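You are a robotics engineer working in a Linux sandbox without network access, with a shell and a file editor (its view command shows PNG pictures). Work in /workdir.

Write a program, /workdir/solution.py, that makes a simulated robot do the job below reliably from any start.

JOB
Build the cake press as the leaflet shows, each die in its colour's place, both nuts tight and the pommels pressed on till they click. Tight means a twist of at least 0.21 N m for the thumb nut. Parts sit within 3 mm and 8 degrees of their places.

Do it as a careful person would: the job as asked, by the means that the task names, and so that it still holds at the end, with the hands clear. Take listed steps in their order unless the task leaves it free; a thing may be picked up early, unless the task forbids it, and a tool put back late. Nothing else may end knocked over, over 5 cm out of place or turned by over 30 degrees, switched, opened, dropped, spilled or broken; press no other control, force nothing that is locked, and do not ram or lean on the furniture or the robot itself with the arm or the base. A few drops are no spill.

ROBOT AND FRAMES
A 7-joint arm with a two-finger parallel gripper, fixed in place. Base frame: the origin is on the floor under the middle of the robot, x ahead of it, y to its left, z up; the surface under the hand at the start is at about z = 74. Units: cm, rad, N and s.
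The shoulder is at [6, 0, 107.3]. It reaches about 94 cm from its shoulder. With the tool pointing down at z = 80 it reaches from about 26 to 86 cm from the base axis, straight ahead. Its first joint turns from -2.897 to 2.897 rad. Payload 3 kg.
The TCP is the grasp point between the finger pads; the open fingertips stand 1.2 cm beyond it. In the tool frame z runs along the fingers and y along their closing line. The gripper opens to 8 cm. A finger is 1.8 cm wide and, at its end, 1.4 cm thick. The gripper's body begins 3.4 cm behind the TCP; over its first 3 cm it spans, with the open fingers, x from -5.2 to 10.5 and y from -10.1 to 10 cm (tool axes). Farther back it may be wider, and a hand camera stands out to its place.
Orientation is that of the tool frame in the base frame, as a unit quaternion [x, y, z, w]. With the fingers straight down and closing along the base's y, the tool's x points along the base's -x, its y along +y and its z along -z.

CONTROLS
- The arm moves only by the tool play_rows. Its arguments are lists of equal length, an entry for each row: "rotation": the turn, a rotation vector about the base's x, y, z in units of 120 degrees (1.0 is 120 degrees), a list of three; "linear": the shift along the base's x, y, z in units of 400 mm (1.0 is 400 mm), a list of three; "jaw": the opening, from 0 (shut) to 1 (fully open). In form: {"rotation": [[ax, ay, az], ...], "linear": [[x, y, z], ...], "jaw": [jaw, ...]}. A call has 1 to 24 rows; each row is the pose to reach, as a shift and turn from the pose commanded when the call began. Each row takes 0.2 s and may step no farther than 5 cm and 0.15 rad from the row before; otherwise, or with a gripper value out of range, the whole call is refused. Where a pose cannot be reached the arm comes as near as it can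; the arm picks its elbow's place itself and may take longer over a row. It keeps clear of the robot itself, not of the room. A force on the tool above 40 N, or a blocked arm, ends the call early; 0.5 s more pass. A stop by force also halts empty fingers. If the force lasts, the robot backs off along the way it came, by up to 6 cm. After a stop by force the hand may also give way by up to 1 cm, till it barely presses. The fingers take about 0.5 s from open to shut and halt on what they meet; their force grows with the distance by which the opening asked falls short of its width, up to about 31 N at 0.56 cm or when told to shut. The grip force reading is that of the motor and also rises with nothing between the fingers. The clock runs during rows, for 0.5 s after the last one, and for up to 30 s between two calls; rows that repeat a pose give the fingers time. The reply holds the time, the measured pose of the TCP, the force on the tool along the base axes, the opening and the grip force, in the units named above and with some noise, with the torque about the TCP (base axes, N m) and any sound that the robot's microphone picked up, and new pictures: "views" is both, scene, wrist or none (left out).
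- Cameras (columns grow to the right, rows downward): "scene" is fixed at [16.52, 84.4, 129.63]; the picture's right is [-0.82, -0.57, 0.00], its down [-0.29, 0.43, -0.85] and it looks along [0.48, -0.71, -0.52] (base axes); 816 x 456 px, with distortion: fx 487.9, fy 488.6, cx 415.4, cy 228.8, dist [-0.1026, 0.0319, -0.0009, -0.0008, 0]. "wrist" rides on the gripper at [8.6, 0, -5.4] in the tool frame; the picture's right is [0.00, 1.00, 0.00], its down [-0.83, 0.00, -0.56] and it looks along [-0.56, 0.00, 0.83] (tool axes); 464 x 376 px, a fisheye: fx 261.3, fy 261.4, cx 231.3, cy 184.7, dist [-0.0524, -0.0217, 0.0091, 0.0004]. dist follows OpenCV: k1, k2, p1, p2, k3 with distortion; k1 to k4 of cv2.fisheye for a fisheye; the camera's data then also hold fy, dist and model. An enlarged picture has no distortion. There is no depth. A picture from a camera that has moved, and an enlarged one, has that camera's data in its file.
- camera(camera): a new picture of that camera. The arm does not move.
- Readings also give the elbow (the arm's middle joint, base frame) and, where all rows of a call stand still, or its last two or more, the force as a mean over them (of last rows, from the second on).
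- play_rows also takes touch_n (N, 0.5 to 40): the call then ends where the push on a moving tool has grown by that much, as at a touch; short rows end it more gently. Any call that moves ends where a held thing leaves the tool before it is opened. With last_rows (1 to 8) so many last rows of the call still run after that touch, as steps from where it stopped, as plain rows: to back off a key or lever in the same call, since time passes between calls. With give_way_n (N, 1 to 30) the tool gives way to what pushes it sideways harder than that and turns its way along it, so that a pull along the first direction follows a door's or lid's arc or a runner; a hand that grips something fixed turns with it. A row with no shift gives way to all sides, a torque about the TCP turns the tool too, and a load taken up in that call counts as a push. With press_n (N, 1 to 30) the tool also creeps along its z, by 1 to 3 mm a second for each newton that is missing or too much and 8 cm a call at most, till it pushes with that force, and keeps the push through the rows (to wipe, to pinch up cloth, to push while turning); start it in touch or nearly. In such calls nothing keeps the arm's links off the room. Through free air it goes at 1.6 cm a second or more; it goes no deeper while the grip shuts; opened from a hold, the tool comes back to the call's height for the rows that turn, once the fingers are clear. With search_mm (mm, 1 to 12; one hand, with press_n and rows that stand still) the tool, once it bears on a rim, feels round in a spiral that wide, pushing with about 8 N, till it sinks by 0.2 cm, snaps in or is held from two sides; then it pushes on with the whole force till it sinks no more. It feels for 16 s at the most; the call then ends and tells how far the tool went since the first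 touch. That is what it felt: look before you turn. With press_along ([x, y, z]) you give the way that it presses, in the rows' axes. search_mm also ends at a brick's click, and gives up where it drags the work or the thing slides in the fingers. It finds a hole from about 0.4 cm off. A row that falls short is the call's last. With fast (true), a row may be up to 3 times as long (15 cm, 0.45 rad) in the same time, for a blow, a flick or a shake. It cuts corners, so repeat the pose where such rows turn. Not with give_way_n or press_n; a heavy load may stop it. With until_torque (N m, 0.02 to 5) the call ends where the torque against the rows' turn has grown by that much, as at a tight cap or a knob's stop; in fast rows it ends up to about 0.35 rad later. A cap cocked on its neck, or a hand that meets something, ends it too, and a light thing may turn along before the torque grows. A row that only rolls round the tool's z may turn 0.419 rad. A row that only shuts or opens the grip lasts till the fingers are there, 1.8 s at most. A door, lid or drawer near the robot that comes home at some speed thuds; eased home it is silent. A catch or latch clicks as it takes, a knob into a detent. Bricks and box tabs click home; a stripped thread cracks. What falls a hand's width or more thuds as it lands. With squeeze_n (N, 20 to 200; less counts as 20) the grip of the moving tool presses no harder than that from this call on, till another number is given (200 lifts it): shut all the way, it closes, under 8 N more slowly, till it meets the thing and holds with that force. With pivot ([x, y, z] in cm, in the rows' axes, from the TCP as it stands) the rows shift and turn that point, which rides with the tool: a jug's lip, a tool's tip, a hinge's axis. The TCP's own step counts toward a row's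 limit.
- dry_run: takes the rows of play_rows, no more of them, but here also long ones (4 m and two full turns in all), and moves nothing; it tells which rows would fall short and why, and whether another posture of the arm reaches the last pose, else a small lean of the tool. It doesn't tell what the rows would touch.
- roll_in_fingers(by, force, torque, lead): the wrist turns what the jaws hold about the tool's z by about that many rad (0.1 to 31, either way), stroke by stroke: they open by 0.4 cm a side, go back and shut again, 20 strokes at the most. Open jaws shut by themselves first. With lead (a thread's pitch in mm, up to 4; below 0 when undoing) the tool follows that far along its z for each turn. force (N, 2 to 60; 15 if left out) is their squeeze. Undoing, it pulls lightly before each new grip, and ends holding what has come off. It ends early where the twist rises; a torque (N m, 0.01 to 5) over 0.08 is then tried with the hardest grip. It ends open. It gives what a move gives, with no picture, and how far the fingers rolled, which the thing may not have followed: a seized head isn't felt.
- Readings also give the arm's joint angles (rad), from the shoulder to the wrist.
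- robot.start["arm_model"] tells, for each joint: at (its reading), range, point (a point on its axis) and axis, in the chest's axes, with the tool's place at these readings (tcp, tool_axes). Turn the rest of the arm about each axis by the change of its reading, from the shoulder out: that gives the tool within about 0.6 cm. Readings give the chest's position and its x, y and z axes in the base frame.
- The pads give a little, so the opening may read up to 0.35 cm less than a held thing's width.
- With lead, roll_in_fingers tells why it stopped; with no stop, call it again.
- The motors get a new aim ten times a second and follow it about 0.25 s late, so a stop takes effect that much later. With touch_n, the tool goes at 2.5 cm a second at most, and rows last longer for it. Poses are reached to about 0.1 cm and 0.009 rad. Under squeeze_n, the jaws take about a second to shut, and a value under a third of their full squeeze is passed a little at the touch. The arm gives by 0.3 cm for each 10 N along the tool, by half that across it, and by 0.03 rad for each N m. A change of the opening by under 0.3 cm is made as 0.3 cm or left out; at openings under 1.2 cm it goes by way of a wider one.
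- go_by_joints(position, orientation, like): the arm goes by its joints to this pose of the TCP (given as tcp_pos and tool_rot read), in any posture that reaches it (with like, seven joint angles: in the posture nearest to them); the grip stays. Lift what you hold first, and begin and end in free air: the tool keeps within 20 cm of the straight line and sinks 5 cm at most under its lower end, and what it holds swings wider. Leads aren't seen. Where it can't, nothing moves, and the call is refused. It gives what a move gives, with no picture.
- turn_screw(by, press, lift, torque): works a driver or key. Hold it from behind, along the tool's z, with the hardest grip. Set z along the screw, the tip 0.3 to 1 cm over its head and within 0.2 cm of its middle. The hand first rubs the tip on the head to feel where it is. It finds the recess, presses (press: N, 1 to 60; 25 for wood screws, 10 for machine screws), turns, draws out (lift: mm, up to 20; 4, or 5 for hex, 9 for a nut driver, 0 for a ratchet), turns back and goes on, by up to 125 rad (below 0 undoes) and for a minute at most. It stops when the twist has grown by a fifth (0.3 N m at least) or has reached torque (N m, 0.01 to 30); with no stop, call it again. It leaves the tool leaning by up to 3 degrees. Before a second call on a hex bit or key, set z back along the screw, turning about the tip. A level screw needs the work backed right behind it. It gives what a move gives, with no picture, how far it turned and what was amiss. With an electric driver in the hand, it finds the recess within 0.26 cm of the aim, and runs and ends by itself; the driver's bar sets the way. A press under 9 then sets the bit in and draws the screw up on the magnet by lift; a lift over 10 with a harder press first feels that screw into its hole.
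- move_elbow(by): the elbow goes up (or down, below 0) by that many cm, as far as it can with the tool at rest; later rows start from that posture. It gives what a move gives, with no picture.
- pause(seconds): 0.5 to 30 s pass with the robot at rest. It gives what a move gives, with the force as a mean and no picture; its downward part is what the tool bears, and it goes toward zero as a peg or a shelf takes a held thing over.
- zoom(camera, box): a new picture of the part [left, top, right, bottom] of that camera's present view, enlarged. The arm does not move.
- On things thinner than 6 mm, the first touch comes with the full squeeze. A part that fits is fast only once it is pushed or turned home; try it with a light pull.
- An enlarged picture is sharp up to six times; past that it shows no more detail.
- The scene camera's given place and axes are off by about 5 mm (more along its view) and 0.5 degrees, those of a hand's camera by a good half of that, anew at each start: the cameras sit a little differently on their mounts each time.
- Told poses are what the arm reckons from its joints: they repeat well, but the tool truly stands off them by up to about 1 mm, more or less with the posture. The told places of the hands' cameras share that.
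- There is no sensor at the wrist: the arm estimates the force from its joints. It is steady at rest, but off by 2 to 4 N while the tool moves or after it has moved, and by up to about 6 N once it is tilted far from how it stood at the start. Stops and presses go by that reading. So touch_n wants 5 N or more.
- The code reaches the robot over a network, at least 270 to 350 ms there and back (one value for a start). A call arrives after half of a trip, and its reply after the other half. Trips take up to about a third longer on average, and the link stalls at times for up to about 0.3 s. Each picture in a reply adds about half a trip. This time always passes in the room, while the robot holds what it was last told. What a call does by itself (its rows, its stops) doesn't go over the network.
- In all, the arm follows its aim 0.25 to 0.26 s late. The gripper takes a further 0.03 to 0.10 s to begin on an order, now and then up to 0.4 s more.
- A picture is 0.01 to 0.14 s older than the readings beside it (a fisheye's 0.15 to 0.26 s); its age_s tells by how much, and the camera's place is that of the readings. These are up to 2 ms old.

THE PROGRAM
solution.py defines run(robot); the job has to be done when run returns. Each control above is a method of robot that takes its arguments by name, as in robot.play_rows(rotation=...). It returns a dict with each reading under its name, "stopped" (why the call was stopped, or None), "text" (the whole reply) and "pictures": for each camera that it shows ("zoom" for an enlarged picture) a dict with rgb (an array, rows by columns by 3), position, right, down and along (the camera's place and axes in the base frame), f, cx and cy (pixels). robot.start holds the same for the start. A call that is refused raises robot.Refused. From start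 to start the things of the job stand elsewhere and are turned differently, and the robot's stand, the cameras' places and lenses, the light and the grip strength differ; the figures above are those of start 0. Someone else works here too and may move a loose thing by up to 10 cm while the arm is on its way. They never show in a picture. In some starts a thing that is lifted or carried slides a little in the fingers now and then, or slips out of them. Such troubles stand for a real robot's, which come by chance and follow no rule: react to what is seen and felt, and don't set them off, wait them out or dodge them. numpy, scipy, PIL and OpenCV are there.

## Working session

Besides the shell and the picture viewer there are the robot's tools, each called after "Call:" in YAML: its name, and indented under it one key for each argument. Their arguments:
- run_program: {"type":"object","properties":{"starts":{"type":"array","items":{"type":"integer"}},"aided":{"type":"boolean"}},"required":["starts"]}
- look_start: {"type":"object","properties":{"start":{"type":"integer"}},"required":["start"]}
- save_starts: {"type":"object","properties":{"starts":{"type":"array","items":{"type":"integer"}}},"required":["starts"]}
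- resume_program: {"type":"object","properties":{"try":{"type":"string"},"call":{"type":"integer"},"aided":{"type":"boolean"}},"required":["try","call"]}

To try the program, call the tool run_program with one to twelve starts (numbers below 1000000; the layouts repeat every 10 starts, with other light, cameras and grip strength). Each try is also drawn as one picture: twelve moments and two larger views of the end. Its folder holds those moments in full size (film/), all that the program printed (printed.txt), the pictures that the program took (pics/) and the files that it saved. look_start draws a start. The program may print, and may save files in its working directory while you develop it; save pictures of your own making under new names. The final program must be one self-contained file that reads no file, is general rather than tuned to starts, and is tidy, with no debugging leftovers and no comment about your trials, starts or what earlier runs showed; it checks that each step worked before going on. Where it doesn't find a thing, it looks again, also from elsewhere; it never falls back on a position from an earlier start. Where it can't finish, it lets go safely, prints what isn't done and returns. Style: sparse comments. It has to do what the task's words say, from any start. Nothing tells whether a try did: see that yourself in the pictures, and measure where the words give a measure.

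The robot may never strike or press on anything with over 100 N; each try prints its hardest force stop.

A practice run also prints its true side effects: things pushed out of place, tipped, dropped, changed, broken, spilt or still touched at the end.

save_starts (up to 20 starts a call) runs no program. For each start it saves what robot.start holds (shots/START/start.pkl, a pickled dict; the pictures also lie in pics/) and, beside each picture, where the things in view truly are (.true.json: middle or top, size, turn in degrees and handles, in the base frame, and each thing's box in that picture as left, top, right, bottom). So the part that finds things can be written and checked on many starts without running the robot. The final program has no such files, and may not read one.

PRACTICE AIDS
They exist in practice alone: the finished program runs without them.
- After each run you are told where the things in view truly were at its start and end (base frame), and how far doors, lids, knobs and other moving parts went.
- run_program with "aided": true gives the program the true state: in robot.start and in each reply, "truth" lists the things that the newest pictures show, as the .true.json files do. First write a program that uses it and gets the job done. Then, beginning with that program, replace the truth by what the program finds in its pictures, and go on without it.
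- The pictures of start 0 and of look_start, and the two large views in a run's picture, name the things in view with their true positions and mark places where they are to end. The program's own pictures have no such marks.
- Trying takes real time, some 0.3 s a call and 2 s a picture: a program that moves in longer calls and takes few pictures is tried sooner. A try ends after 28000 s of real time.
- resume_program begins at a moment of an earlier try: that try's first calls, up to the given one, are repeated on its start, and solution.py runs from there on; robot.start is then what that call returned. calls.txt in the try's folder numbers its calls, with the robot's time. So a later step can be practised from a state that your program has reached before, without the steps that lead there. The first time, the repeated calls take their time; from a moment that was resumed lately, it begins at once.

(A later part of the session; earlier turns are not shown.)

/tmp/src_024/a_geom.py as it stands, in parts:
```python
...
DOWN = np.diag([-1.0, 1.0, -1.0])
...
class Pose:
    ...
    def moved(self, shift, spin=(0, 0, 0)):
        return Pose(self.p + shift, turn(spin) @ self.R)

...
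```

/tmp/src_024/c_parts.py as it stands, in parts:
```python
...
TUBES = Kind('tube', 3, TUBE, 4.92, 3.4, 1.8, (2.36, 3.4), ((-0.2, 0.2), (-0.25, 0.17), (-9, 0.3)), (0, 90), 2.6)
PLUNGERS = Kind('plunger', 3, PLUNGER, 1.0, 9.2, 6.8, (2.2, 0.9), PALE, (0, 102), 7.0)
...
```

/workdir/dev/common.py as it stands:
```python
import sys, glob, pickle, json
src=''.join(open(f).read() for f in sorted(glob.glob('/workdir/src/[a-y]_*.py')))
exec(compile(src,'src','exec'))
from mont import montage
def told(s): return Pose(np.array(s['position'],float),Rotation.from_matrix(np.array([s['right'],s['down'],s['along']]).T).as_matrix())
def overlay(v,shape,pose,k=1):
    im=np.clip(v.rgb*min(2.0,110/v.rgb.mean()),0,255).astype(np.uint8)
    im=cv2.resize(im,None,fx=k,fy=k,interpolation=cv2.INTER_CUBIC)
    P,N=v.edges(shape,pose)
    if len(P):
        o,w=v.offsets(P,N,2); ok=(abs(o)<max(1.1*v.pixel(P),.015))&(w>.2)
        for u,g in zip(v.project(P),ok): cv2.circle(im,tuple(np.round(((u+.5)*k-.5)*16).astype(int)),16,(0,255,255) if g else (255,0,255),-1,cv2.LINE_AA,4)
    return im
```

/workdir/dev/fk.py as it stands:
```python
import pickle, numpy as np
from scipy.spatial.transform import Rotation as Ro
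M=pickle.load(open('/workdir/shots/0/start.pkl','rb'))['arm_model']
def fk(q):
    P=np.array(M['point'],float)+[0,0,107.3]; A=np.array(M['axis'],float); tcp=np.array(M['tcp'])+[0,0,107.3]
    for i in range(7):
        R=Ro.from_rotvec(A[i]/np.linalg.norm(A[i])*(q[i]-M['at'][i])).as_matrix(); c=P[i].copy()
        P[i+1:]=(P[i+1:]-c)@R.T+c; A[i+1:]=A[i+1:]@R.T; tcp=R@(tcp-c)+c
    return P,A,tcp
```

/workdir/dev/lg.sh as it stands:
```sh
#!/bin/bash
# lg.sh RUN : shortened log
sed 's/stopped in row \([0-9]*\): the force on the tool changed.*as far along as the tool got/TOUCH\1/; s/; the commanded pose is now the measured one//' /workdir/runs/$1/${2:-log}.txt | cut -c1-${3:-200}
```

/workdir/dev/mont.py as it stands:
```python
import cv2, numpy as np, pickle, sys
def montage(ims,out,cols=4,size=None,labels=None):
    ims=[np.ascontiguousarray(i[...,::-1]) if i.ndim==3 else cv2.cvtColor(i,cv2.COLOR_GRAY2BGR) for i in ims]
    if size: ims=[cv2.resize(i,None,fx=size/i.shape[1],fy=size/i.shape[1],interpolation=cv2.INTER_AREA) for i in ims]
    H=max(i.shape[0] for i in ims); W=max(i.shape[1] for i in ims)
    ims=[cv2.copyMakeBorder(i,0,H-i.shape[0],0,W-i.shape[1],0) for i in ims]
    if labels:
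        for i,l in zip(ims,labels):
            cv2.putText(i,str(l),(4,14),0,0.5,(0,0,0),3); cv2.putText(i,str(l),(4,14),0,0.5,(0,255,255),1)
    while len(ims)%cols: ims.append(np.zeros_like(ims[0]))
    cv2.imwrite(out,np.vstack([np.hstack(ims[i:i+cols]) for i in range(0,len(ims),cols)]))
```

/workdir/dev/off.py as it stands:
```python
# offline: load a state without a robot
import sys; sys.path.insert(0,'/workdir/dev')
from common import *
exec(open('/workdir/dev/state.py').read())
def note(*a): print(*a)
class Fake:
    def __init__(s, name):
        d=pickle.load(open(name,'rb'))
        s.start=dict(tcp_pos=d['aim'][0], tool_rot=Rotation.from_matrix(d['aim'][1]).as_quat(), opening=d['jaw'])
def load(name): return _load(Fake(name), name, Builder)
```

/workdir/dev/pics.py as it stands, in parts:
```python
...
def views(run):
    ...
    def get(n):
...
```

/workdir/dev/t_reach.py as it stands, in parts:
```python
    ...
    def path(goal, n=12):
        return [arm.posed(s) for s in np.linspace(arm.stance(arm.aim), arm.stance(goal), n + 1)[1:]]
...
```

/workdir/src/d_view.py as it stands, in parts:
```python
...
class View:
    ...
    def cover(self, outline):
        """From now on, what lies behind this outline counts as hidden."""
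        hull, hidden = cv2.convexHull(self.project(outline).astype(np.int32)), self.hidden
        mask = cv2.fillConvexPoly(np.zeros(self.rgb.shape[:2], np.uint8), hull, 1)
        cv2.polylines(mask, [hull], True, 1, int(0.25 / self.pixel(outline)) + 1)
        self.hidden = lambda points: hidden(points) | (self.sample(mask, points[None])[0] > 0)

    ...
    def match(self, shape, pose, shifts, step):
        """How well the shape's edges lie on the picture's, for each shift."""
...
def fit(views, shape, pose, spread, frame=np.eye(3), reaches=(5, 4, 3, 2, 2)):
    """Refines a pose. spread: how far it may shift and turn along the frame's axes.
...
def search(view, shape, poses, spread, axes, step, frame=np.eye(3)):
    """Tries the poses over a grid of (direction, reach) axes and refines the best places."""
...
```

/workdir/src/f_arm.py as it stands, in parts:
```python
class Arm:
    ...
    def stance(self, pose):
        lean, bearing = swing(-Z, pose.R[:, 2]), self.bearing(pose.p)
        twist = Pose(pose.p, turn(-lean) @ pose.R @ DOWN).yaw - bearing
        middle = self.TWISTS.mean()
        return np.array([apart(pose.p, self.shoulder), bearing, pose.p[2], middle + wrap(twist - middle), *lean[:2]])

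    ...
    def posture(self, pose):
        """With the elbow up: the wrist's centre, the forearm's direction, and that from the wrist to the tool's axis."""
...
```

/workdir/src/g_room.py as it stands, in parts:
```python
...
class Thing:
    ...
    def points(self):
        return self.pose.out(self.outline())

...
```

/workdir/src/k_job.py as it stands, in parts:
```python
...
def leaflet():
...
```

```bash
cd /workdir; cat > /tmp/roll.py <<'E'
import sys,re,glob; sys.path.insert(0,'/workdir/dev')
from off import *
from fk import fk
np.set_printoptions(precision=2,suppress=True,linewidth=200)
b=load('runs/027_start16/state00.pkl'); arm=b.arm
rows=[]
for f in glob.glob('runs/*/texts.txt'):
    for blk in open(f).read().split('\n#'):
        m=re.search(r'tcp_pos: (\[.*?\])\ntool_rot: (\[.*?\])',blk); q=re.search(r'joint angles: (\[.*?\])',blk)
        if not(m and q): continue
        p=Pose(np.array(eval(m[1])),Rotation.from_quat(eval(m[2])).as_matrix()); q=eval(q[1])
        P,A,t=fk(q); w,fo,out=arm.posture(p); al=p.R[:,2]
        left=np.cross(out,al); a=A[5]
        roll=np.arctan2(np.cross(left,a)@al,left@a)
        st=arm.stance(p)
        rows.append((f.split('/')[1],blk.split()[0],fo@out,st[3],np.linalg.norm(st[4:]),roll,q[2],q[4],q[5],st[0],p.p[2]))
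print(len(rows))
D=np.array([r[2:] for r in rows])
for lo,hi in ((-1,.1),(.1,.2),(.2,.3),(.3,.4),(.4,.5),(.5,.7),(.7,1.1)):
    for tl,th in ((-2,-.8),(-.8,.8),(.8,2),(2,3.5)):
        s=(D[:,0]>lo)&(D[:,0]<=hi)&(D[:,1]>tl)&(D[:,1]<=th)&(D[:,8]<92)
        if s.any(): print(lo,hi,'tw',tl,th,s.sum(),'roll',np.percentile(D[s,3],[0,10,50,90,100]),'lean',np.percentile(D[s,2],[0,50,100]),'r',np.percentile(D[s,7],[0,100]))
for r in rows:
    if r[4]>.3 and r[-2]>70 and r[-1]<82: print(r[0],r[1],np.array(r[2:]))
E
python /tmp/roll.py
```

```text
5529
-1 0.1 tw -0.8 0.8 54 roll [-0.15 -0.01  0.23  0.39  0.63] lean [0.   0.   0.64] r [30.25 75.03]
-1 0.1 tw 0.8 2 29 roll [-0.37 -0.25  0.09  0.56  0.68] lean [0.   0.   0.62] r [33.03 47.3 ]
-1 0.1 tw 2 3.5 85 roll [-2.27 -1.08 -0.56  0.86  1.2 ] lean [0.35 0.61 0.87] r [47.49 89.52]
0.1 0.2 tw -2 -0.8 2 roll [-0.35 -0.35 -0.34 -0.34 -0.33] lean [0.   0.   0.01] r [44.89 44.91]
0.1 0.2 tw -0.8 0.8 44 roll [-0.39 -0.2   0.13  0.28  0.3 ] lean [0.   0.   0.01] r [33.6  42.74]
0.1 0.2 tw 0.8 2 42 roll [-0.23 -0.09  0.14  0.48  0.52] lean [0.   0.   0.01] r [33.06 43.73]
0.1 0.2 tw 2 3.5 29 roll [-1.12 -0.69 -0.24  0.51  0.82] lean [0.38 0.65 0.87] r [66.26 89.97]
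0.2 0.3 tw -2 -0.8 6 roll [-0.33 -0.32 -0.15  0.    0.  ] lean [0.   0.01 0.02] r [37.   44.96]
0.2 0.3 tw -0.8 0.8 61 roll [-0.37 -0.15 -0.1   0.34  0.62] lean [0.   0.   0.65] r [36.99 86.73]
0.2 0.3 tw 0.8 2 46 roll [-0.19 -0.15 -0.06  0.35  0.39] lean [0.   0.   0.01] r [37.   48.54]
0.2 0.3 tw 2 3.5 16 roll [-0.87 -0.65 -0.31 -0.05  0.01] lean [0.32 0.65 0.8 ] r [65.46 89.94]
0.3 0.4 tw -0.8 0.8 215 roll [-0.49 -0.26  0.01  0.27  0.41] lean [0.   0.   0.65] r [30.27 88.84]
0.3 0.4 tw 0.8 2 40 roll [-0.1  -0.1   0.    0.32  0.34] lean [0.   0.   0.01] r [33.08 53.8 ]
0.3 0.4 tw 2 3.5 51 roll [-0.75 -0.38 -0.32  0.05  0.12] lean [0.36 0.52 0.8 ] r [58.53 89.51]
0.4 0.5 tw -2 -0.8 87 roll [-0.11  0.02  0.21  0.44  0.49] lean [0.   0.01 0.02] r [44.84 60.04]
0.4 0.5 tw -0.8 0.8 327 roll [-0.47 -0.22  0.    0.27  0.38] lean [0.   0.   0.53] r [37.03 87.48]
0.4 0.5 tw 0.8 2 133 roll [-0.32 -0.18 -0.01  0.27  0.33] lean [0.   0.   0.01] r [39.11 61.94]
0.4 0.5 tw 2 3.5 30 roll [-0.59 -0.58 -0.12  0.01  0.03] lean [0.   0.52 0.65] r [54.36 87.18]
0.5 0.7 tw -2 -0.8 138 roll [-0.    0.05  0.16  0.3   0.42] lean [0.   0.01 0.51] r [52.64 77.38]
0.5 0.7 tw -0.8 0.8 1765 roll [-0.44 -0.11  0.    0.17  0.35] lean [0.   0.   0.52] r [41.49 87.5 ]
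0.5 0.7 tw 0.8 2 300 roll [-0.32 -0.19 -0.06  0.18  0.3 ] lean [0.   0.01 0.52] r [44.57 70.19]
0.5 0.7 tw 2 3.5 33 roll [-0.52 -0.29 -0.13  0.1   0.11] lean [0.   0.38 0.63] r [58.2  85.91]
0.7 1.1 tw -2 -0.8 16 roll [-0.05 -0.04  0.15  0.28  0.28] lean [0.   0.01 0.98] r [67.35 73.93]
0.7 1.1 tw -0.8 0.8 753 roll [-0.26 -0.12 -0.05  0.11  0.27] lean [0.   0.   0.48] r [53.89 81.82]
0.7 1.1 tw 0.8 2 79 roll [-0.25 -0.18 -0.12 -0.01  0.04] lean [0.   0.   0.86] r [62.04 75.55]
0.7 1.1 tw 2 3.5 26 roll [-0.25 -0.25 -0.1  -0.05 -0.05] lean [0.1  0.35 0.57] r [65.99 82.13]
022_start3 303 [ 0.34  0.    0.65  0.05 -0.06  0.1   0.35 88.84 81.73]
022_start3 304 [ 0.34  0.    0.65  0.05 -0.06  0.1   0.35 88.84 81.7 ]
022_start3 310 [-0.09  0.    0.63  0.25  0.01  0.1  -0.09 75.03 81.71]
022_start3 311 [-0.1   0.    0.63  0.19  0.01  0.1  -0.09 75.03 81.71]
027_start14 131 [ 0.14  3.14  0.65 -0.49  0.37 -0.85  0.26 85.21 79.18]
027_start14 133 [ 0.15  3.14  0.65 -0.48  0.38 -0.85  0.26 85.3  79.11]
027_start14 134 [ 0.28  3.15  0.65 -0.31  0.47 -0.76  0.38 87.79 75.79]
027_start14 135 [ 0.28  3.15  0.65 -0.31  0.46 -0.76  0.38 87.79 75.79]
027_start14 136 [ 0.27  3.15  0.65 -0.34  0.46 -0.77  0.37 87.82 77.35]
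027_start14 380 [ 0.45  2.69  0.52 -0.1   0.2  -0.78  0.53 84.01 79.34]
027_start14 382 [ 0.45  2.69  0.52 -0.1   0.2  -0.78  0.53 84.07 79.24]
027_start14 383 [ 0.51  2.7   0.52 -0.08  0.23 -0.73  0.59 85.87 75.61]
027_start14 384 [ 0.51  2.7   0.52 -0.08  0.23 -0.73  0.59 85.86 75.61]
027_start14 385 [ 0.51  2.71  0.52 -0.09  0.23 -0.73  0.59 85.91 77.13]
026_start9 12 [ 0.17  3.14  0.68 -0.34  0.25 -0.55  0.22 86.92 78.95]
026_start9 13 [ 0.23  3.14  0.68 -0.28  0.28 -0.53  0.28 88.   79.07]
026_start9 14 [ 0.26  3.14  0.68 -0.25  0.29 -0.52  0.31 88.47 78.96]
026_start9 15 [ 0.3   3.15  0.68 -0.21  0.31 -0.5   0.36 88.99 79.04]
026_start9 16 [ 0.36  3.14  0.68 -0.14  0.33 -0.46  0.43 89.5  79.03]
026_start9 17 [ 0.36  3.14  0.68 -0.1   0.29 -0.41  0.45 89.51 78.97]
026_start9 28 [ 0.33  3.14  0.8  -0.75  0.12 -0.59  0.04 86.93 78.99]
026_start9 29 [ 0.05  3.14  0.8  -0.22  0.17 -0.57  0.09 88.   79.02]
026_start9 30 [ 0.07  3.14  0.8  -0.31  0.19 -0.56  0.12 88.4  78.94]
026_start9 31 [ 0.11  3.14  0.8  -0.29  0.23 -0.55  0.16 89.   79.04]
026_start9 32 [ 0.15  3.14  0.8  -0.24  0.25 -0.53  0.2  89.48 79.07]
026_start9 33 [ 0.21  3.14  0.8  -0.16  0.29 -0.43  0.29 89.94 78.96]
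026_start9 44 [-0.1   3.14  0.87 -0.39  0.04 -0.55 -0.07 86.98 79.01]
026_start9 45 [-0.05  3.14  0.87 -0.09  0.1  -0.55 -0.01 88.   78.97]
026_start9 46 [ 0.1   3.14  0.87 -1.12  0.13 -0.54  0.02 88.45 79.03]
026_start9 47 [ 0.06  3.14  0.87 -1.02  0.17 -0.53  0.06 89.   79.04]
026_start9 48 [ 0.06  3.14  0.87 -0.39  0.21 -0.52  0.11 89.52 79.02]
026_start9 49 [ 0.12  3.14  0.87 -0.24  0.26 -0.47  0.17 89.97 79.  ]
027_start16 150 [ 0.19  2.87  0.77  0.8  -0.19 -0.76  0.08 84.4  79.01]
027_start16 152 [ 0.19  2.87  0.77  0.82 -0.2  -0.76  0.07 84.25 79.  ]
027_start16 153 [ 0.19  2.87  0.77  0.7  -0.17 -0.74  0.1  85.22 78.46]
027_start16 154 [-0.19  2.87  0.77 -2.27 -0.23 -0.78  0.05 83.5  80.17]
027_start16 275 [ 0.4   2.87  0.52 -0.12  0.19 -0.63  0.46 84.73 80.29]
027_start16 277 [ 0.4   2.87  0.52 -0.12  0.19 -0.63  0.46 84.73 80.31]
027_start16 278 [ 0.48  2.87  0.52 -0.1   0.21 -0.58  0.54 86.65 76.57]
027_start16 279 [ 0.47  2.88  0.52 -0.1   0.22 -0.58  0.54 86.65 76.61]
027_start16 280 [ 0.47  2.88  0.52 -0.11  0.22 -0.58  0.54 86.72 78.11]
027_start16 521 [ 0.62 -1.02  0.51  0.36 -0.52 -0.06  0.55 76.25 79.38]
027_start16 523 [ 0.62 -1.02  0.51  0.36 -0.52 -0.06  0.55 76.31 79.35]
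027_start16 524 [ 0.61 -0.99  0.51  0.35 -0.5  -0.04  0.54 77.36 75.67]
027_start16 525 [ 0.61 -0.99  0.51  0.35 -0.5  -0.04  0.54 77.38 75.65]
027_start16 526 [ 0.62 -0.99  0.51  0.35 -0.5  -0.05  0.55 77.38 77.13]
027_start16 528 [ 0.99 -1.49  0.98 -0.05  0.2   0.75  1.41 73.7  81.69]
027_start16 529 [ 0.99 -1.49  0.98 -0.04  0.19  0.74  1.4  73.7  77.7 ]
027_start16 531 [ 0.99 -1.5   0.97 -0.04  0.19  0.74  1.39 73.74 75.75]
027_start16 532 [ 0.99 -1.5   0.97 -0.04  0.19  0.74  1.4  73.68 75.79]
027_start16 533 [ 1.   -1.46  0.98 -0.04  0.18  0.72  1.48 73.93 77.82]
027_start16 538 [ 0.95  1.58  0.86  0.01 -0.03 -0.88  1.23 72.59 78.41]
027_start16 540 [ 0.95  1.59  0.86  0.01 -0.03 -0.89  1.23 72.97 78.4 ]
027_start16 541 [ 0.93  1.63  0.86  0.02 -0.05 -0.9   1.17 73.04 75.65]
027_start16 542 [ 0.93  1.63  0.86  0.02 -0.05 -0.9   1.17 73.03 75.67]
027_start16 543 [ 0.93  1.63  0.86  0.01 -0.01 -0.93  1.19 73.05 77.14]
027_start16 545 [ 0.87  1.64  0.64 -0.02  0.07 -0.82  1.08 72.99 80.6 ]
027_start16 589 [ 0.36  0.09  0.52  0.18 -0.22  0.49  0.41 85.36 79.69]
027_start16 591 [ 0.37  0.09  0.52  0.18 -0.22  0.49  0.42 85.44 79.73]
027_start16 592 [ 0.5   0.09  0.52  0.09 -0.25  0.43  0.57 87.5  76.12]
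027_start16 593 [ 0.5   0.09  0.52  0.1  -0.25  0.43  0.57 87.5  76.09]
027_start16 594 [ 0.48  0.09  0.52  0.12 -0.26  0.44  0.55 87.48 77.55]
027_start16 596 [ 0.38  0.62  0.51 -0.16  0.19  0.58  0.32 74.34 81.88]
027_start16 597 [ 0.35  0.61  0.51 -0.21  0.22  0.58  0.27 74.39 77.6 ]
027_start16 599 [ 0.34  0.61  0.52 -0.24  0.23  0.59  0.25 74.42 76.11]
027_start16 600 [ 0.34  0.61  0.52 -0.24  0.23  0.59  0.25 74.41 76.11]
027_start16 601 [ 0.35  0.63  0.52 -0.23  0.25  0.6   0.26 72.88 79.36]
024_start4 71 [ 0.39  2.78  0.53 -0.15  0.27 -0.84  0.5  84.03 79.28]
024_start4 73 [ 0.39  2.79  0.53 -0.15  0.27 -0.84  0.49 83.99 79.19]
024_start4 74 [ 0.46  2.79  0.53 -0.12  0.29 -0.78  0.56 85.95 75.56]
024_start4 75 [ 0.46  2.79  0.53 -0.12  0.29 -0.79  0.56 85.94 75.57]
024_start4 76 [ 0.46  2.79  0.52 -0.14  0.3  -0.78  0.56 85.94 77.06]
019_start0 24 [ 0.31  3.14  0.52 -0.38  0.45 -0.78  0.42 84.69 77.36]
019_start0 26 [ 0.32  3.14  0.52 -0.38  0.45 -0.78  0.43 84.81 77.43]
019_start0 27 [ 0.37  3.14  0.52 -0.32  0.47 -0.75  0.47 85.82 75.76]
019_start0 28 [ 0.36  3.14  0.52 -0.32  0.46 -0.75  0.47 85.81 75.77]
019_start0 29 [ 0.36  3.14  0.52 -0.33  0.46 -0.76  0.47 85.73 77.28]
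023_start1 155 [-0.2   3.14  0.61 -0.56 -0.11 -0.58 -0.2  71.17 78.2 ]
023_start1 157 [-0.2   3.14  0.61 -0.57 -0.12 -0.58 -0.2  71.15 78.21]
023_start1 158 [-0.18  3.14  0.61 -0.57 -0.09 -0.58 -0.17 72.93 75.71]
023_start1 159 [-0.19  3.14  0.61 -0.56 -0.09 -0.58 -0.18 72.93 75.72]
023_start1 160 [-0.17  3.14  0.61 -0.57 -0.08 -0.59 -0.16 72.86 77.25]
023_start1 164 [ 1.    3.14  0.35 -0.05  0.22 -0.21  1.58 72.71 79.47]
023_start1 165 [ 1.    3.13  0.35 -0.05  0.22 -0.21  1.58 72.7  78.98]
023_start1 166 [ 1.    3.14  0.35 -0.05  0.22 -0.21  1.58 72.71 78.99]
023_start1 177 [ 0.3   3.14  0.38 -0.36  0.31 -0.59  0.38 77.31 78.57]
023_start1 179 [ 0.32  3.14  0.37 -0.36  0.32 -0.58  0.39 77.32 78.6 ]
023_start1 180 [ 0.32  3.14  0.37 -0.34  0.31 -0.59  0.39 78.29 75.75]
023_start1 181 [ 0.33  3.14  0.37 -0.34  0.31 -0.58  0.4  78.33 75.79]
023_start1 182 [ 0.36  3.14  0.36 -0.33  0.33 -0.58  0.43 78.29 77.22]
023_start1 255 [-0.13  3.14  0.61 -1.08  0.21 -1.3   0.04 74.65 77.65]
023_start1 257 [-0.13  3.14  0.61 -1.11  0.21 -1.31  0.04 74.65 77.58]
023_start1 258 [-0.12  3.14  0.62 -1.07  0.22 -1.29  0.05 75.52 77.1 ]
023_start1 259 [-0.13  3.14  0.62 -1.08  0.21 -1.29  0.05 75.5  77.11]
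027_start19 352 [ 0.16  3.06  0.65 -0.02  0.04 -0.36  0.17 85.23 79.52]
027_start19 354 [ 0.16  3.05  0.65 -0.01  0.04 -0.36  0.18 85.27 79.54]
027_start19 355 [ 0.18  3.05  0.65 -0.04  0.04 -0.36  0.2  85.67 79.14]
027_start19 356 [ 0.14  3.05  0.65  0.06  0.02 -0.38  0.15 84.13 81.14]
011_start0 96 [ 0.31  3.14  0.52 -0.38  0.45 -0.79  0.43 84.61 77.46]
011_start0 98 [ 0.32  3.14  0.52 -0.38  0.45 -0.79  0.43 84.72 77.49]
011_start0 99 [ 0.36  3.15  0.52 -0.32  0.47 -0.76  0.47 85.74 75.72]
011_start0 100 [ 0.36  3.15  0.52 -0.32  0.47 -0.76  0.47 85.74 75.7 ]
011_start0 101 [ 0.36  3.15  0.52 -0.33  0.47 -0.76  0.47 85.74 77.15]
011_start0 103 [ 0.09  3.15  0.51 -0.68  0.36 -0.9   0.22 75.75 81.52]
011_start0 104 [ 0.05  3.15  0.51 -0.83  0.3  -0.94  0.17 75.86 77.25]
011_start0 106 [ 0.03  3.14  0.52 -0.54  0.27 -0.95  0.15 75.85 75.69]
011_start0 107 [ 0.03  3.14  0.52 -0.54  0.27 -0.95  0.15 75.85 75.69]
011_start0 108 [ 0.02  3.15  0.52 -0.55  0.27 -0.96  0.14 74.98 77.18]
024_start6 245 [ 0.35  0.1   0.53  0.01 -0.02  0.17  0.36 85.07 80.27]
024_start6 247 [ 0.35  0.1   0.53  0.01 -0.02  0.17  0.36 85.07 80.28]
024_start6 248 [ 0.39  0.09  0.53  0.03 -0.04  0.16  0.41 86.34 78.35]
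024_start6 249 [ 0.35  0.09  0.52  0.02 -0.03  0.17  0.36 85.   80.53]
024_start6 253 [ 0.38  2.69  0.65  0.05 -0.02 -0.73  0.39 84.9  80.11]
024_start6 255 [ 0.38  2.69  0.65  0.05 -0.02 -0.73  0.39 84.93 79.99]
024_start6 256 [ 0.45  2.7   0.64  0.    0.03 -0.66  0.48 87.16 76.61]
024_start6 257 [ 0.45  2.7   0.64 -0.    0.03 -0.66  0.48 87.17 76.63]
024_start6 258 [ 0.45  2.7   0.64  0.    0.03 -0.67  0.48 87.18 78.17]
022_start2 96 [ 0.51  3.14  0.38 -0.29  0.5  -0.72  0.63 83.96 77.72]
022_start2 98 [ 0.51  3.14  0.38 -0.29  0.5  -0.72  0.62 83.85 77.64]
022_start2 99 [ 0.53  3.14  0.38 -0.26  0.5  -0.7   0.65 84.58 75.83]
022_start2 100 [ 0.53  3.13  0.38 -0.26  0.5  -0.7   0.65 84.58 75.82]
022_start2 101 [ 0.53  3.13  0.38 -0.27  0.51 -0.7   0.65 84.59 77.35]
022_start2 103 [ 0.19  3.13  0.38 -0.61  0.49 -0.93  0.35 70.68 81.46]
022_start2 104 [ 0.13  3.13  0.38 -0.66  0.43 -0.98  0.3  70.66 77.29]
022_start2 106 [ 0.12  3.14  0.38 -0.69  0.41 -0.99  0.29 70.73 75.82]
022_start2 107 [ 0.12  3.14  0.38 -0.69  0.41 -0.99  0.29 70.73 75.82]
022_start2 108 [ 0.12  3.14  0.38 -0.7   0.43 -0.99  0.29 70.1  77.19]
012_start0 5 [ 0.31  3.14  0.52 -0.38  0.45 -0.79  0.43 84.67 77.36]
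012_start0 7 [ 0.32  3.14  0.52 -0.38  0.45 -0.79  0.43 84.79 77.35]
012_start0 8 [ 0.36  3.14  0.52 -0.32  0.47 -0.76  0.47 85.73 75.79]
012_start0 9 [ 0.36  3.14  0.52 -0.33  0.47 -0.76  0.46 85.73 75.78]
012_start0 10 [ 0.36  3.14  0.52 -0.34  0.47 -0.76  0.47 85.75 77.27]
012_start0 12 [ 0.09  3.14  0.52 -0.66  0.36 -0.91  0.22 75.79 81.66]
012_start0 13 [ 0.05  3.14  0.52 -0.81  0.29 -0.94  0.17 75.81 77.26]
012_start0 15 [ 0.03  3.14  0.52 -0.3   0.27 -0.96  0.15 75.85 75.77]
012_start0 16 [ 0.04  3.14  0.51 -0.46  0.28 -0.95  0.16 75.87 75.78]
012_start0 17 [ 0.03  3.14  0.51 -0.52  0.28 -0.96  0.15 75.08 77.12]
027_start8 167 [ 0.65  2.52  0.38 -0.06  0.14 -0.53  0.74 83.37 79.3 ]
027_start8 169 [ 0.64  2.52  0.39 -0.06  0.14 -0.53  0.73 83.38 79.33]
027_start8 170 [ 0.67  2.53  0.38 -0.05  0.14 -0.52  0.76 84.18 76.69]
027_start8 171 [ 0.67  2.53  0.39 -0.05  0.14 -0.52  0.76 84.19 76.69]
027_start8 172 [ 0.67  2.53  0.39 -0.05  0.14 -0.52  0.76 84.17 78.17]
027_start8 175 [ 0.37  2.53  0.39 -0.12  0.19 -0.86  0.46 72.55 78.16]
027_start8 177 [ 0.36  2.53  0.39 -0.11  0.18 -0.87  0.45 72.55 76.68]
027_start8 178 [ 0.36  2.53  0.39 -0.11  0.18 -0.87  0.45 72.56 76.69]
027_start8 179 [ 0.37  2.52  0.39 -0.12  0.19 -0.86  0.46 71.77 78.89]
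010_start0 96 [ 0.31  3.14  0.52 -0.38  0.45 -0.79  0.42 84.58 77.4 ]
010_start0 98 [ 0.32  3.14  0.52 -0.38  0.45 -0.79  0.43 84.69 77.43]
010_start0 99 [ 0.36  3.14  0.52 -0.32  0.47 -0.76  0.47 85.76 75.62]
010_start0 100 [ 0.36  3.14  0.52 -0.32  0.47 -0.76  0.47 85.75 75.62]
010_start0 101 [ 0.36  3.15  0.52 -0.33  0.47 -0.76  0.47 85.73 77.11]
010_start0 103 [ 0.1   3.15  0.5  -0.01  0.24 -0.9   0.1  70.94 81.48]
010_start0 104 [-0.05  3.15  0.5  -0.8   0.15 -0.94  0.04 71.01 77.18]
010_start0 106 [-0.06  3.15  0.5  -0.78  0.14 -0.95  0.04 71.06 76.79]
010_start0 107 [-0.06  3.15  0.5  -0.9   0.14 -0.95  0.04 71.06 76.79]
010_start0 108 [-0.06  3.15  0.5  -0.87  0.14 -0.95  0.04 70.17 78.29]
```

```bash
cd /workdir; for r in 027_start14 027_start16 027_start19 027_start8; do echo $r; dev/lg.sh $r log 150 | grep -E "target (tube|plunger)|searched|lowered (tube|plunger)|seated (tube|plunger|.* die)" | awk '{$1="";print}' ; done | cut -c1-120
```

```text
027_start14
 seated red die 0.946 [-0.034 0.061 -0.008]
 seated yellow die 0.918 [0.033 0.03 -0.031]
 seated green die 0.905 [-0.051 0.029 -0.027]
 target tube 0.43 [0.191 -0.316 -0.005] [0.358 -0.091 0.005] 16.409
 lowered tube 0.872 [0.127 0.116 0.876] [2.8 0.1 -2.2]
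 searched -0.187 [0.163 0.128 -0.183] stopped in row 3: it sank and bears again, or is held from two sides
 seated tube 0.546 [0.095 -0.231 0.053]
 target tube 0.88 [0.001 0.009 -0.006] [-0.006 0.007 0.006] -63.017
 lowered tube -0.056 [0.052 -0.011 -0.05] [0.5 -0.8 1.4]
 seated tube 0.846 [-0.021 0.06 -0.039]
 target tube 0.895 [0.004 -0 0.004] [0.003 -0.002 -0.004] 61.127
 lowered tube -0.058 [0.022 -0.02 -0.062] [0.1 -2.4 0.8]
 seated tube 0.863 [0.02 0.019 -0.033]
 target plunger 0.982 [0.043 -0.033 0.002] [0.046 -0.029 -0.002] 19.178
 lowered plunger 1.123 [0.006 -0.005 1.121] [0.3 0.1 -2.1]
 seated plunger 0.956 [0.018 -0.084 -0.009]
 target plunger 0.82 [-0.032 -0.004 0] [-0.012 0.03 -0] 19.467
 lowered plunger 0.99 [-0.005 0.012 0.99] [0.4 -0.9 -1]
 seated plunger 0.979 [0.006 -0.038 -0.032]
 target plunger 0.953 [0.08 -0.04 0.003] [0.051 -0.074 -0.003] 14.715
 lowered plunger 1.193 [0.022 0.015 1.19] [-1.2 -0.4 -0.1]
 seated plunger 0.972 [0.014 -0.01 0.05]
027_start16
 searched -0.086 [0.06 0.14 -0.086] stopped in row 3: the force on the tool passed its limit at 40 N (the readings are f
 seated red die 0.902 [-0.005 0.051 -0.019]
 seated yellow die 0.928 [-0.024 0.043 0.006]
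 seated green die 0.921 [-0.09 0.033 -0.021]
 target tube 0.869 [-0.017 0.075 0.008] [-0.077 0.008 -0.007] 15.769
 lowered tube -0.043 [0.026 -0.036 -0.05] [2.4 1.1 -0.4]
 seated tube 0.771 [-0.003 0.092 -0.023]
 target tube 0.904 [-0.009 0.03 -0.001] [-0.009 0.03 0.001] -55.186
 lowered tube -0.052 [0.079 -0.043 -0.051] [0.3 0.6 0.5]
 seated tube 0.779 [-0.034 0.07 -0.016]
 target tube 0.885 [-0.036 0.019 0.005] [-0.04 0.005 -0.004] 71.499
 lowered tube -0.03 [0.061 -0.015 -0.035] [2.9 -0.2 -0.8]
 seated tube 0.732 [-0.077 0.071 -0.059]
 target plunger 0.904 [0.021 0.209 0.002] [-0.205 -0.046 -0.003] 16.217
 lowered plunger 1.591 [-0.021 0.028 1.588] [0.8 -0.8 -1]
 searched 0.031 [-0.067 0.073 0.029] stopped in row 3: it sank and bears again, or is held from two sides
 seated plunger 0.944 [0.005 0.097 0.023]
 target plunger 0.936 [0.003 0.055 0.002] [-0.051 -0.02 -0.002] 19.489
 lowered plunger 1.099 [0.006 -0.022 1.097] [2.7 -0.2 -0.5]
 seated plunger 0.97 [-0.058 0.024 0.004]
 target plunger 0.932 [-0.019 0.028 0.001] [-0.028 0.019 -0.001] 15.905
 lowered plunger 1.367 [0.028 0.016 1.366] [1.2 -0.3 1.1]
 seated plunger 0.925 [-0.011 -0.022 0.03]
 searched 0.26 [0.024 -0.09 0.259] stopped in row 3: it sank and bears again, or is held from two sides
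027_start19
 seated red die 0.932 [0.005 0.057 -0.021]
 seated yellow die 0.87 [0.035 0.065 -0.075]
 seated green die 0.934 [-0.015 0.03 -0.044]
 target tube 0.925 [0.019 0.055 0.001] [-0.045 -0.037 -0.001] 15.208
 lowered tube -0.073 [0.067 0.013 -0.075] [0.5 -1.2 0.8]
 seated tube 0.818 [0.036 0.132 -0.062]
 target tube 0.874 [-0.012 0.065 0.003] [-0.029 0.059 -0.003] -65.416
 lowered tube -0.037 [0.029 0.034 -0.04] [0.8 -0.8 2.2]
 seated tube 0.75 [-0.041 0.077 -0.058]
 target tube 0.909 [0.036 0.04 -0.001] [0.006 -0.054 0.001] 57.036
 lowered tube -0.056 [0.025 0.038 -0.055] [1.5 -0.6 1.9]
 seated tube 0.748 [-0.006 0.071 -0.062]
 target plunger 0.878 [0.067 0.099 -0.004] [-0.062 -0.102 0.004] 19.567
 lowered plunger 1.18 [0.04 0.059 1.184] [-0.2 -0.1 0.6]
 seated plunger 0.986 [0.031 0.03 0.035]
 target plunger 0.924 [-0.02 0.099 -0] [-0.097 -0.028 0] 15.274
 lowered plunger 1.316 [-0.001 0.05 1.316] [1 -0.7 -0.1]
 seated plunger 0.992 [0.027 -0.058 0.117]
 target plunger 0.956 [0.051 0.014 0.007] [-0.001 -0.053 -0.007] 17.042
 lowered plunger -0.016 [0.039 -0.012 -0.023] [-1.1 0.2 3.1]
 seated plunger 0.982 [0.075 0.052 0.013]
027_start8
 searched -0.022 [-0.052 -0.043 -0.022] stopped in row 3: it sank and bears again, or is held from two sides
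 seated red die 0.722 [-0.001 0.03 -0.067]
 seated yellow die 0.901 [0.059 0.046 -0.045]
 seated green die 0.942 [-0.017 0.085 -0.04]
 target tube 0.823 [0.057 -0.028 -0.001] [0.053 -0.035 0.001] 18.952
 lowered tube -0.057 [-0.006 -0.037 -0.056] [0.6 1.1 1]
 seated tube 0.739 [0.11 -0.033 -0.087]
 target tube 0.898 [0.02 0.003 -0.008] [-0.018 -0.01 0.008] -71.038
 lowered tube -0.087 [-0.011 0.037 -0.079] [-0.2 0.4 0.4]
 seated tube 0.803 [-0.046 -0.016 -0.067]
 target tube 0.89 [0.024 0.083 -0.004] [-0.026 -0.082 0.003] 52.365
 lowered tube -0.055 [0.054 0.03 -0.051] [0.8 2 0.6]
 seated tube 0.744 [-0.009 0.148 -0.062]
 target plunger 0.909 [0.082 -0.03 -0.002] [0.063 -0.06 0.001] 15.043
 lowered plunger 1.426 [0.036 0.027 1.428] [-0.2 0.2 1.5]
 seated plunger 0.984 [0 -0.018 0.01]
 target plunger 0.76 [-0.017 -0.041 0.003] [0.022 0.038 -0.003] 18.985
 lowered plunger 1.408 [0.055 0.005 1.404] [-0.1 0 0.5]
 seated plunger 0.983 [-0.095 0.005 -0.001]
 target plunger 0.87 [0.064 -0.013 0.002] [0.033 -0.056 -0.002] 15.115
 lowered plunger 1.284 [0.063 0 1.282] [0.3 1.4 -0.5]
 seated plunger 0.966 [0.02 0.005 0.053]
 searched 0.727 [-0.022 -0.032 0.729] stopped in row 3: it sank and bears again, or is held from two sides
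 searched 0.189 [0.075 0.02 0.186] stopped in row 3: it sank and bears again, or is held from two sides
 searched 0.159 [0.21 0.208 0.156] None
```

```bash
cd /workdir; dev/lg.sh 027_start14 log 150 | grep -B3 -A6 "target tube 0.43"; cat dev/sheet.py
```

```text
#171 grip 4.91 30
#173 hold tube 0.807 [-0.041 0.002 2.995] [0.001 -0.012 0.055] [0.166 0.218 -0] 4.91
#175 hold tube 0.821 [-0.029 0.008 2.989] [0.012 0.006 -0.006] [-0.081 0.108 0] 4.91
#175 target tube 0.43 [0.191 -0.316 -0.005] [0.358 -0.091 0.005] 16.409
#178 lowered tube 0.872 [0.127 0.116 0.876] [2.8 0.1 -2.2]
#179 searched -0.187 [0.163 0.128 -0.183] stopped in row 3: it sank and bears again, or is held from two sides
#182 seated tube 0.546 [0.095 -0.231 0.053]
#182 STEP state05.pkl
#187 sight tube 0.832 [0.065 0.015 0.055] [0 -0 0] [15 0 -0]
#190 grip 4.86 30.4
import sys,glob,cv2,re
sys.path.insert(0,'/workdir/dev')
from mont import montage
d=sys.argv[1]; lo,hi=int(sys.argv[2]),int(sys.argv[3]); size=int(sys.argv[4]) if len(sys.argv)>4 else 400
fs=[f for f in sorted(glob.glob(d+'/fit_*.jpg')) if lo<=int(re.search(r'fit_(\d+)',f).group(1))<=hi]
montage([cv2.imread(f)[...,::-1] for f in fs],'/tmp/m0.png',min(len(fs),max(1,1650//size)),size=size)
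```

```bash
cd /workdir; python dev/sheet.py runs/027_start14 166 182 400
```

```text
(no output)
```

View /tmp/m0.png

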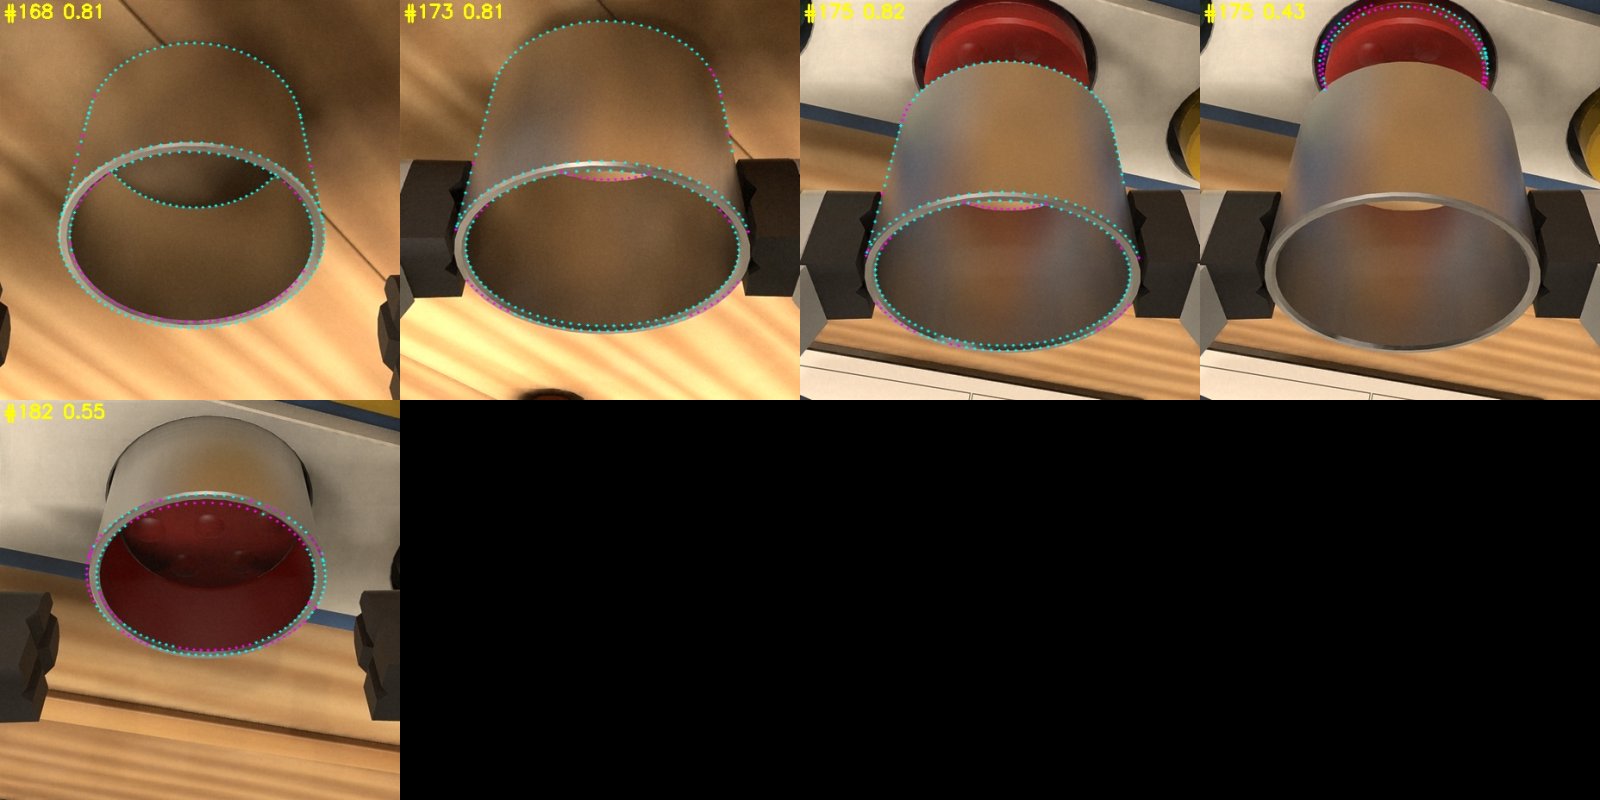

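```bash
cd /workdir; cat dev/pics.py; cat dev/refit.py | head -40; ls runs/027_start14/pics | head -8; grep -n "" runs/027_start14/calls.txt | sed -n '170,176p' | cut -c1-150
```

```text
# offline access to a run's enlarged pictures by call number
import sys; sys.path.insert(0,'/workdir/dev')
exec(open('/workdir/dev/off.py').read())
import re, os
from PIL import Image
MARGIN=.08
def views(run):
    calls=[]; tcp=None
    for l in open(f'{run}/raw.txt'):
        n=int(l.split()[0][1:])
        if ' zoom ' in l: calls.append((n,tcp,op))
        elif ' camera ' not in l and ' dry_run ' not in l:
            m=re.search(r'\} [\d.]+ \[([^\]]*)\] \[[^\]]*\] ([\d.]+)',l); tcp=np.array(m.group(1).split(),float); op=float(m.group(2))
    fs=sorted(glob.glob(f'{run}/pics/*_zoom.png'),key=lambda f:int(os.path.basename(f).split('_')[0]))
    assert len(fs)==len(calls),(len(fs),len(calls))
    d=pickle.load(open(sorted(glob.glob(f'{run}/state*.pkl'))[-1],'rb')); mount=Pose(*d['mount'])
    def get(n):
        i=[c[0] for c in calls].index(n); s=json.load(open(fs[i][:-3]+'json')); s['rgb']=np.array(Image.open(fs[i]).convert('RGB'))
        t=Pose(calls[i][1],told(s).R); hand=Pose(t.p,t.R@d['axes'].T); cam=t@mount
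        boxes=hand_boxes(calls[i][2])[:6]+np.array([[-MARGIN],[MARGIN]]); eye=hand.into(cam.p)
        def hidden(places):
            rays = hand.into(places) - eye
            cuts = (boxes[:, :, None] - eye) / np.where(np.abs(rays) < 1e-9, 1e-9, rays)
            enter, leave = cuts.min(1).max(-1), cuts.max(1).min(-1)
            return ((enter < np.minimum(leave, 1)) & (leave > 0)).any(0)
        v=View(s,cam,hidden); v.hand=hand
        return v
    return get,d
def centre_at(v,z):
    r=v.pose.R@np.r_[(v.size/2-v.centre)/v.f,1]; return v.pose.p+r*(z-v.pose.p[2])/r[2]
exec(open('/workdir/dev/pics.py').read())
from scipy.spatial import cKDTree
def joint(items,make,P,sig,rough,iters=5):
    """items: (view,pose,spread); alternate linearised joint solve of shape params and poses"""
    keys=list(sig); P=dict(P); P0=dict(P); poses=[it[1] for it in items]; drift=np.zeros(3*len(items))
    for it in range(iters):
        sh=make(P); shs=[make({**P,k:P[k]+1e-3}) for k in keys]; A=[];b=[];w=[];tol=[]
        for i,(v,_,sp) in enumerate(items):
            pts,nr=v.edges(sh,poses[i]); px=v.pixel(pts)
            o,ww=v.offsets(pts,nr,max(5-it,2,int(2*rough/px))); J=np.zeros((len(pts),len(keys)+3*len(items)))
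            for j,s1 in enumerate(shs):
                p1,_=v.edges(s1,poses[i]); dd,ii=cKDTree(p1).query(pts); J[:,j]=((p1[ii]-pts)*nr).sum(1)/1e-3; ww=ww*(dd<.01)
            J[:,len(keys)+3*i:len(keys)+3*i+3]=nr; A.append(J);b.append(o);w.append(ww);tol.append(np.full(len(o),max(px*2,2.5*rough,.02)))
        A,b,w,tol=(np.concatenate(x) for x in (A,b,w,tol))
        st=robust(A,b,w*.03,np.r_[[sig[k] for k in keys],np.concatenate([x[2] for x in items])],np.r_[[P[k]-P0[k] for k in keys],drift],tol)
        for k,dl in zip(keys,st): P[k]+=dl
        drift+=st[len(keys):]; poses=[p.moved(st[len(keys)+3*i:][:3]) for i,p in enumerate(poses)]
    print(' '.join(f'{k}={P[k]:.3f}' for k in keys)); return P,poses
def collect(name,shape,seat,runs):
    items=[]
    for run in runs:
        get,d=views(run); log=open(run+'/log.txt').read(); T=d['table']
        for n in re.findall(rf'#(\d+) sight {name} 0\.[5-9]',log)+re.findall(rf'#(\d+) inspect .*\[{name} 0\.[6-9]',log):
            v=get(int(n)); c=centre_at(v,T+shape.height/2); p,s=search(v,shape,Pose(level(c,T)),[1,1,.01,0,0,0],[(X,.8),(Y,.8)],.07)
            if s>.55: items.append((v,p,[1,1,.04]))
    return items
runs=[f'/workdir/runs/022_start{s}' for s in (1,2,3,5)]
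000_scene.json
000_scene.png
000_wrist.json
000_wrist.png
003_zoom.json
003_zoom.png
007_zoom.json
007_zoom.png
170:170 343.5 s play_rows
171:171 345.4 s play_rows
172:172 347.1 s play_rows
173:173 347.5 s zoom
174:174 352.3 s play_rows
175:175 352.7 s zoom
176:176 355.1 s play_rows
```

```bash
cd /workdir; cat > /tmp/tgt.py <<'E'
exec(open('/workdir/dev/pics.py').read())
np.set_printoptions(precision=2,suppress=True,linewidth=200)
steps=leaflet()
for run in ('027_start14','027_start16','027_start19','027_start8'):
    run='/workdir/runs/'+run; get,d=views(run); log=open(run+'/log.txt').read()
    base=[Pose(t[1],t[2]) for t in d['things'] if t[0]=='base'][0]
    si=0; held=None
    for l in log.splitlines():
        n=int(l.split()[0][1:])
        m=re.search(r'STEP state(\d+)',l)
        if m: si=int(m[1])
        st=steps[si]
        m=re.match(r'#\d+ hold .*? [\d.]+ \[([^\]]*)\]',l)
        if m: held=np.array(m[1].split(),float)
        if ' target ' in l and st.kind in (TUBES,PLUNGERS):
            v=get(n); hp=v.hand@Pose(held,DOWN); v.cover(Thing(st.kind,hp).points())
            t=base@Pose(np.array([st.along,0,st.target_at])); sp=[0.3,0.3,0.03,0,0,0]
            p,s=search(v,st.target,[t],sp,[(X,.4),(Y,.4)],.04); p2,s2=fit([v],st.target,t,sp)
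            print(n,'target',st.kind.name,round(s,2),v.hand.R.T@(p.p-t.p),'| nominal start',round(s2,2),v.hand.R.T@(p2.p-t.p))
        if ' seated tube' in l:
            v=get(n); seat=base@Pose(np.array([st.along,0,st.seat])); rise=min(st.entry-st.seat,2.); sp=[0.1,0.1,0.3,0,0,0.01]
            p,s=search(v,st.top,[seat.moved((rise/2-.1)*Z)],sp,[(X,.16),(Y,.16),(Z,rise/2+.2)],.08); p2,s2=fit([v],st.top,seat,sp)
            print(n,'   seated',round(s,2),v.hand.R.T@(p.p-seat.p),'| nominal start',round(s2,2),v.hand.R.T@(p2.p-seat.p))
E
python /tmp/tgt.py
```

```text
175 target tube 0.45 [ 0.37 -0.1   0.  ] | nominal start 0.41 [ 0.06 -0.02  0.  ]
182    seated 0.91 [ 0.01 -0.03  0.06] | nominal start 0.86 [ 0.01 -0.03  0.07]
195 target tube 0.88 [-0.01  0.01  0.01] | nominal start 0.88 [-0.01  0.01  0.01]
201    seated 0.83 [-0.02  0.06  0.04] | nominal start 0.75 [-0.04  0.06  0.06]
230 target tube 0.89 [ 0. -0. -0.] | nominal start 0.89 [ 0. -0. -0.]
236    seated 0.77 [ 0.03 -0.03  0.03] | nominal start 0.76 [ 0.03 -0.03  0.04]
249 target plunger 0.98 [ 0.05 -0.03 -0.  ] | nominal start 0.98 [ 0.05 -0.03 -0.  ]
269 target plunger 0.82 [-0.01  0.03 -0.  ] | nominal start 0.82 [-0.01  0.03 -0.  ]
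289 target plunger 0.95 [ 0.05 -0.07 -0.  ] | nominal start 0.95 [ 0.05 -0.07 -0.  ]
246 target tube 0.87 [-0.08  0.01 -0.01] | nominal start 0.86 [-0.08  0.01 -0.01]
252    seated 0.68 [-0.12 -0.02  0.03] | nominal start 0.68 [-0.13 -0.02  0.04]
265 target tube 0.89 [-0.01  0.03  0.  ] | nominal start 0.89 [-0.01  0.03  0.  ]
271    seated 0.75 [-0.02  0.07  0.02] | nominal start 0.73 [-0.02  0.07  0.02]
317 target tube 0.88 [-0.04  0.   -0.  ] | nominal start 0.88 [-0.04  0.   -0.01]
323    seated 0.74 [-0.1  -0.02  0.06] | nominal start 0.73 [-0.1  -0.02  0.06]
336 target plunger 0.9 [-0.2  -0.05 -0.  ] | nominal start 0.9 [-0.2  -0.05 -0.  ]
356 target plunger 0.94 [-0.05 -0.02 -0.  ] | nominal start 0.92 [-0.05 -0.02 -0.  ]
377 target plunger 0.92 [-0.03  0.02 -0.  ] | nominal start 0.92 [-0.03  0.02 -0.  ]
203 target tube 0.93 [-0.04 -0.04 -0.  ] | nominal start 0.93 [-0.04 -0.04 -0.  ]
209    seated 0.8 [-0.09 -0.07  0.06] | nominal start 0.78 [-0.1  -0.07  0.07]
222 target tube 0.86 [-0.03  0.06 -0.  ] | nominal start 0.86 [-0.03  0.06 -0.  ]
228    seated 0.74 [-0.01  0.09  0.06] | nominal start 0.73 [-0.01  0.09  0.06]
241 target tube 0.89 [ 0.01 -0.05  0.  ] | nominal start 0.9 [ 0.01 -0.05  0.  ]
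247    seated 0.74 [-0.04 -0.06  0.06] | nominal start 0.73 [-0.04 -0.06  0.06]
259 target plunger 0.86 [-0.06 -0.1   0.  ] | nominal start 0.85 [-0.06 -0.1   0.  ]
279 target plunger 0.92 [-0.1  -0.03  0.  ] | nominal start 0.92 [-0.1  -0.03  0.  ]
299 target plunger 0.95 [-0.   -0.05 -0.01] | nominal start 0.95 [-0.   -0.05 -0.01]
192 target tube 0.82 [ 0.05 -0.03  0.  ] | nominal start 0.83 [ 0.05 -0.03  0.  ]
198    seated 0.76 [ 0.08 -0.07  0.09] | nominal start 0.47 [-0.16  0.01  0.17]
211 target tube 0.9 [-0.02 -0.01  0.01] | nominal start 0.9 [-0.02 -0.01  0.01]
217    seated 0.88 [0.04 0.01 0.06] | nominal start 0.83 [0.03 0.01 0.07]
231 target tube 0.89 [-0.03 -0.08  0.  ] | nominal start 0.89 [-0.03 -0.08  0.  ]
237    seated 0.72 [-0.08 -0.13  0.06] | nominal start 0.43 [-0.01  0.04 -0.06]
249 target plunger 0.91 [ 0.06 -0.06  0.  ] | nominal start 0.91 [ 0.06 -0.06  0.  ]
270 target plunger 0.81 [ 0.02  0.04 -0.  ] | nominal start 0.78 [ 0.02  0.04 -0.  ]
290 target plunger 0.87 [ 0.03 -0.06 -0.  ] | nominal start 0.85 [ 0.03 -0.06 -0.  ]
```

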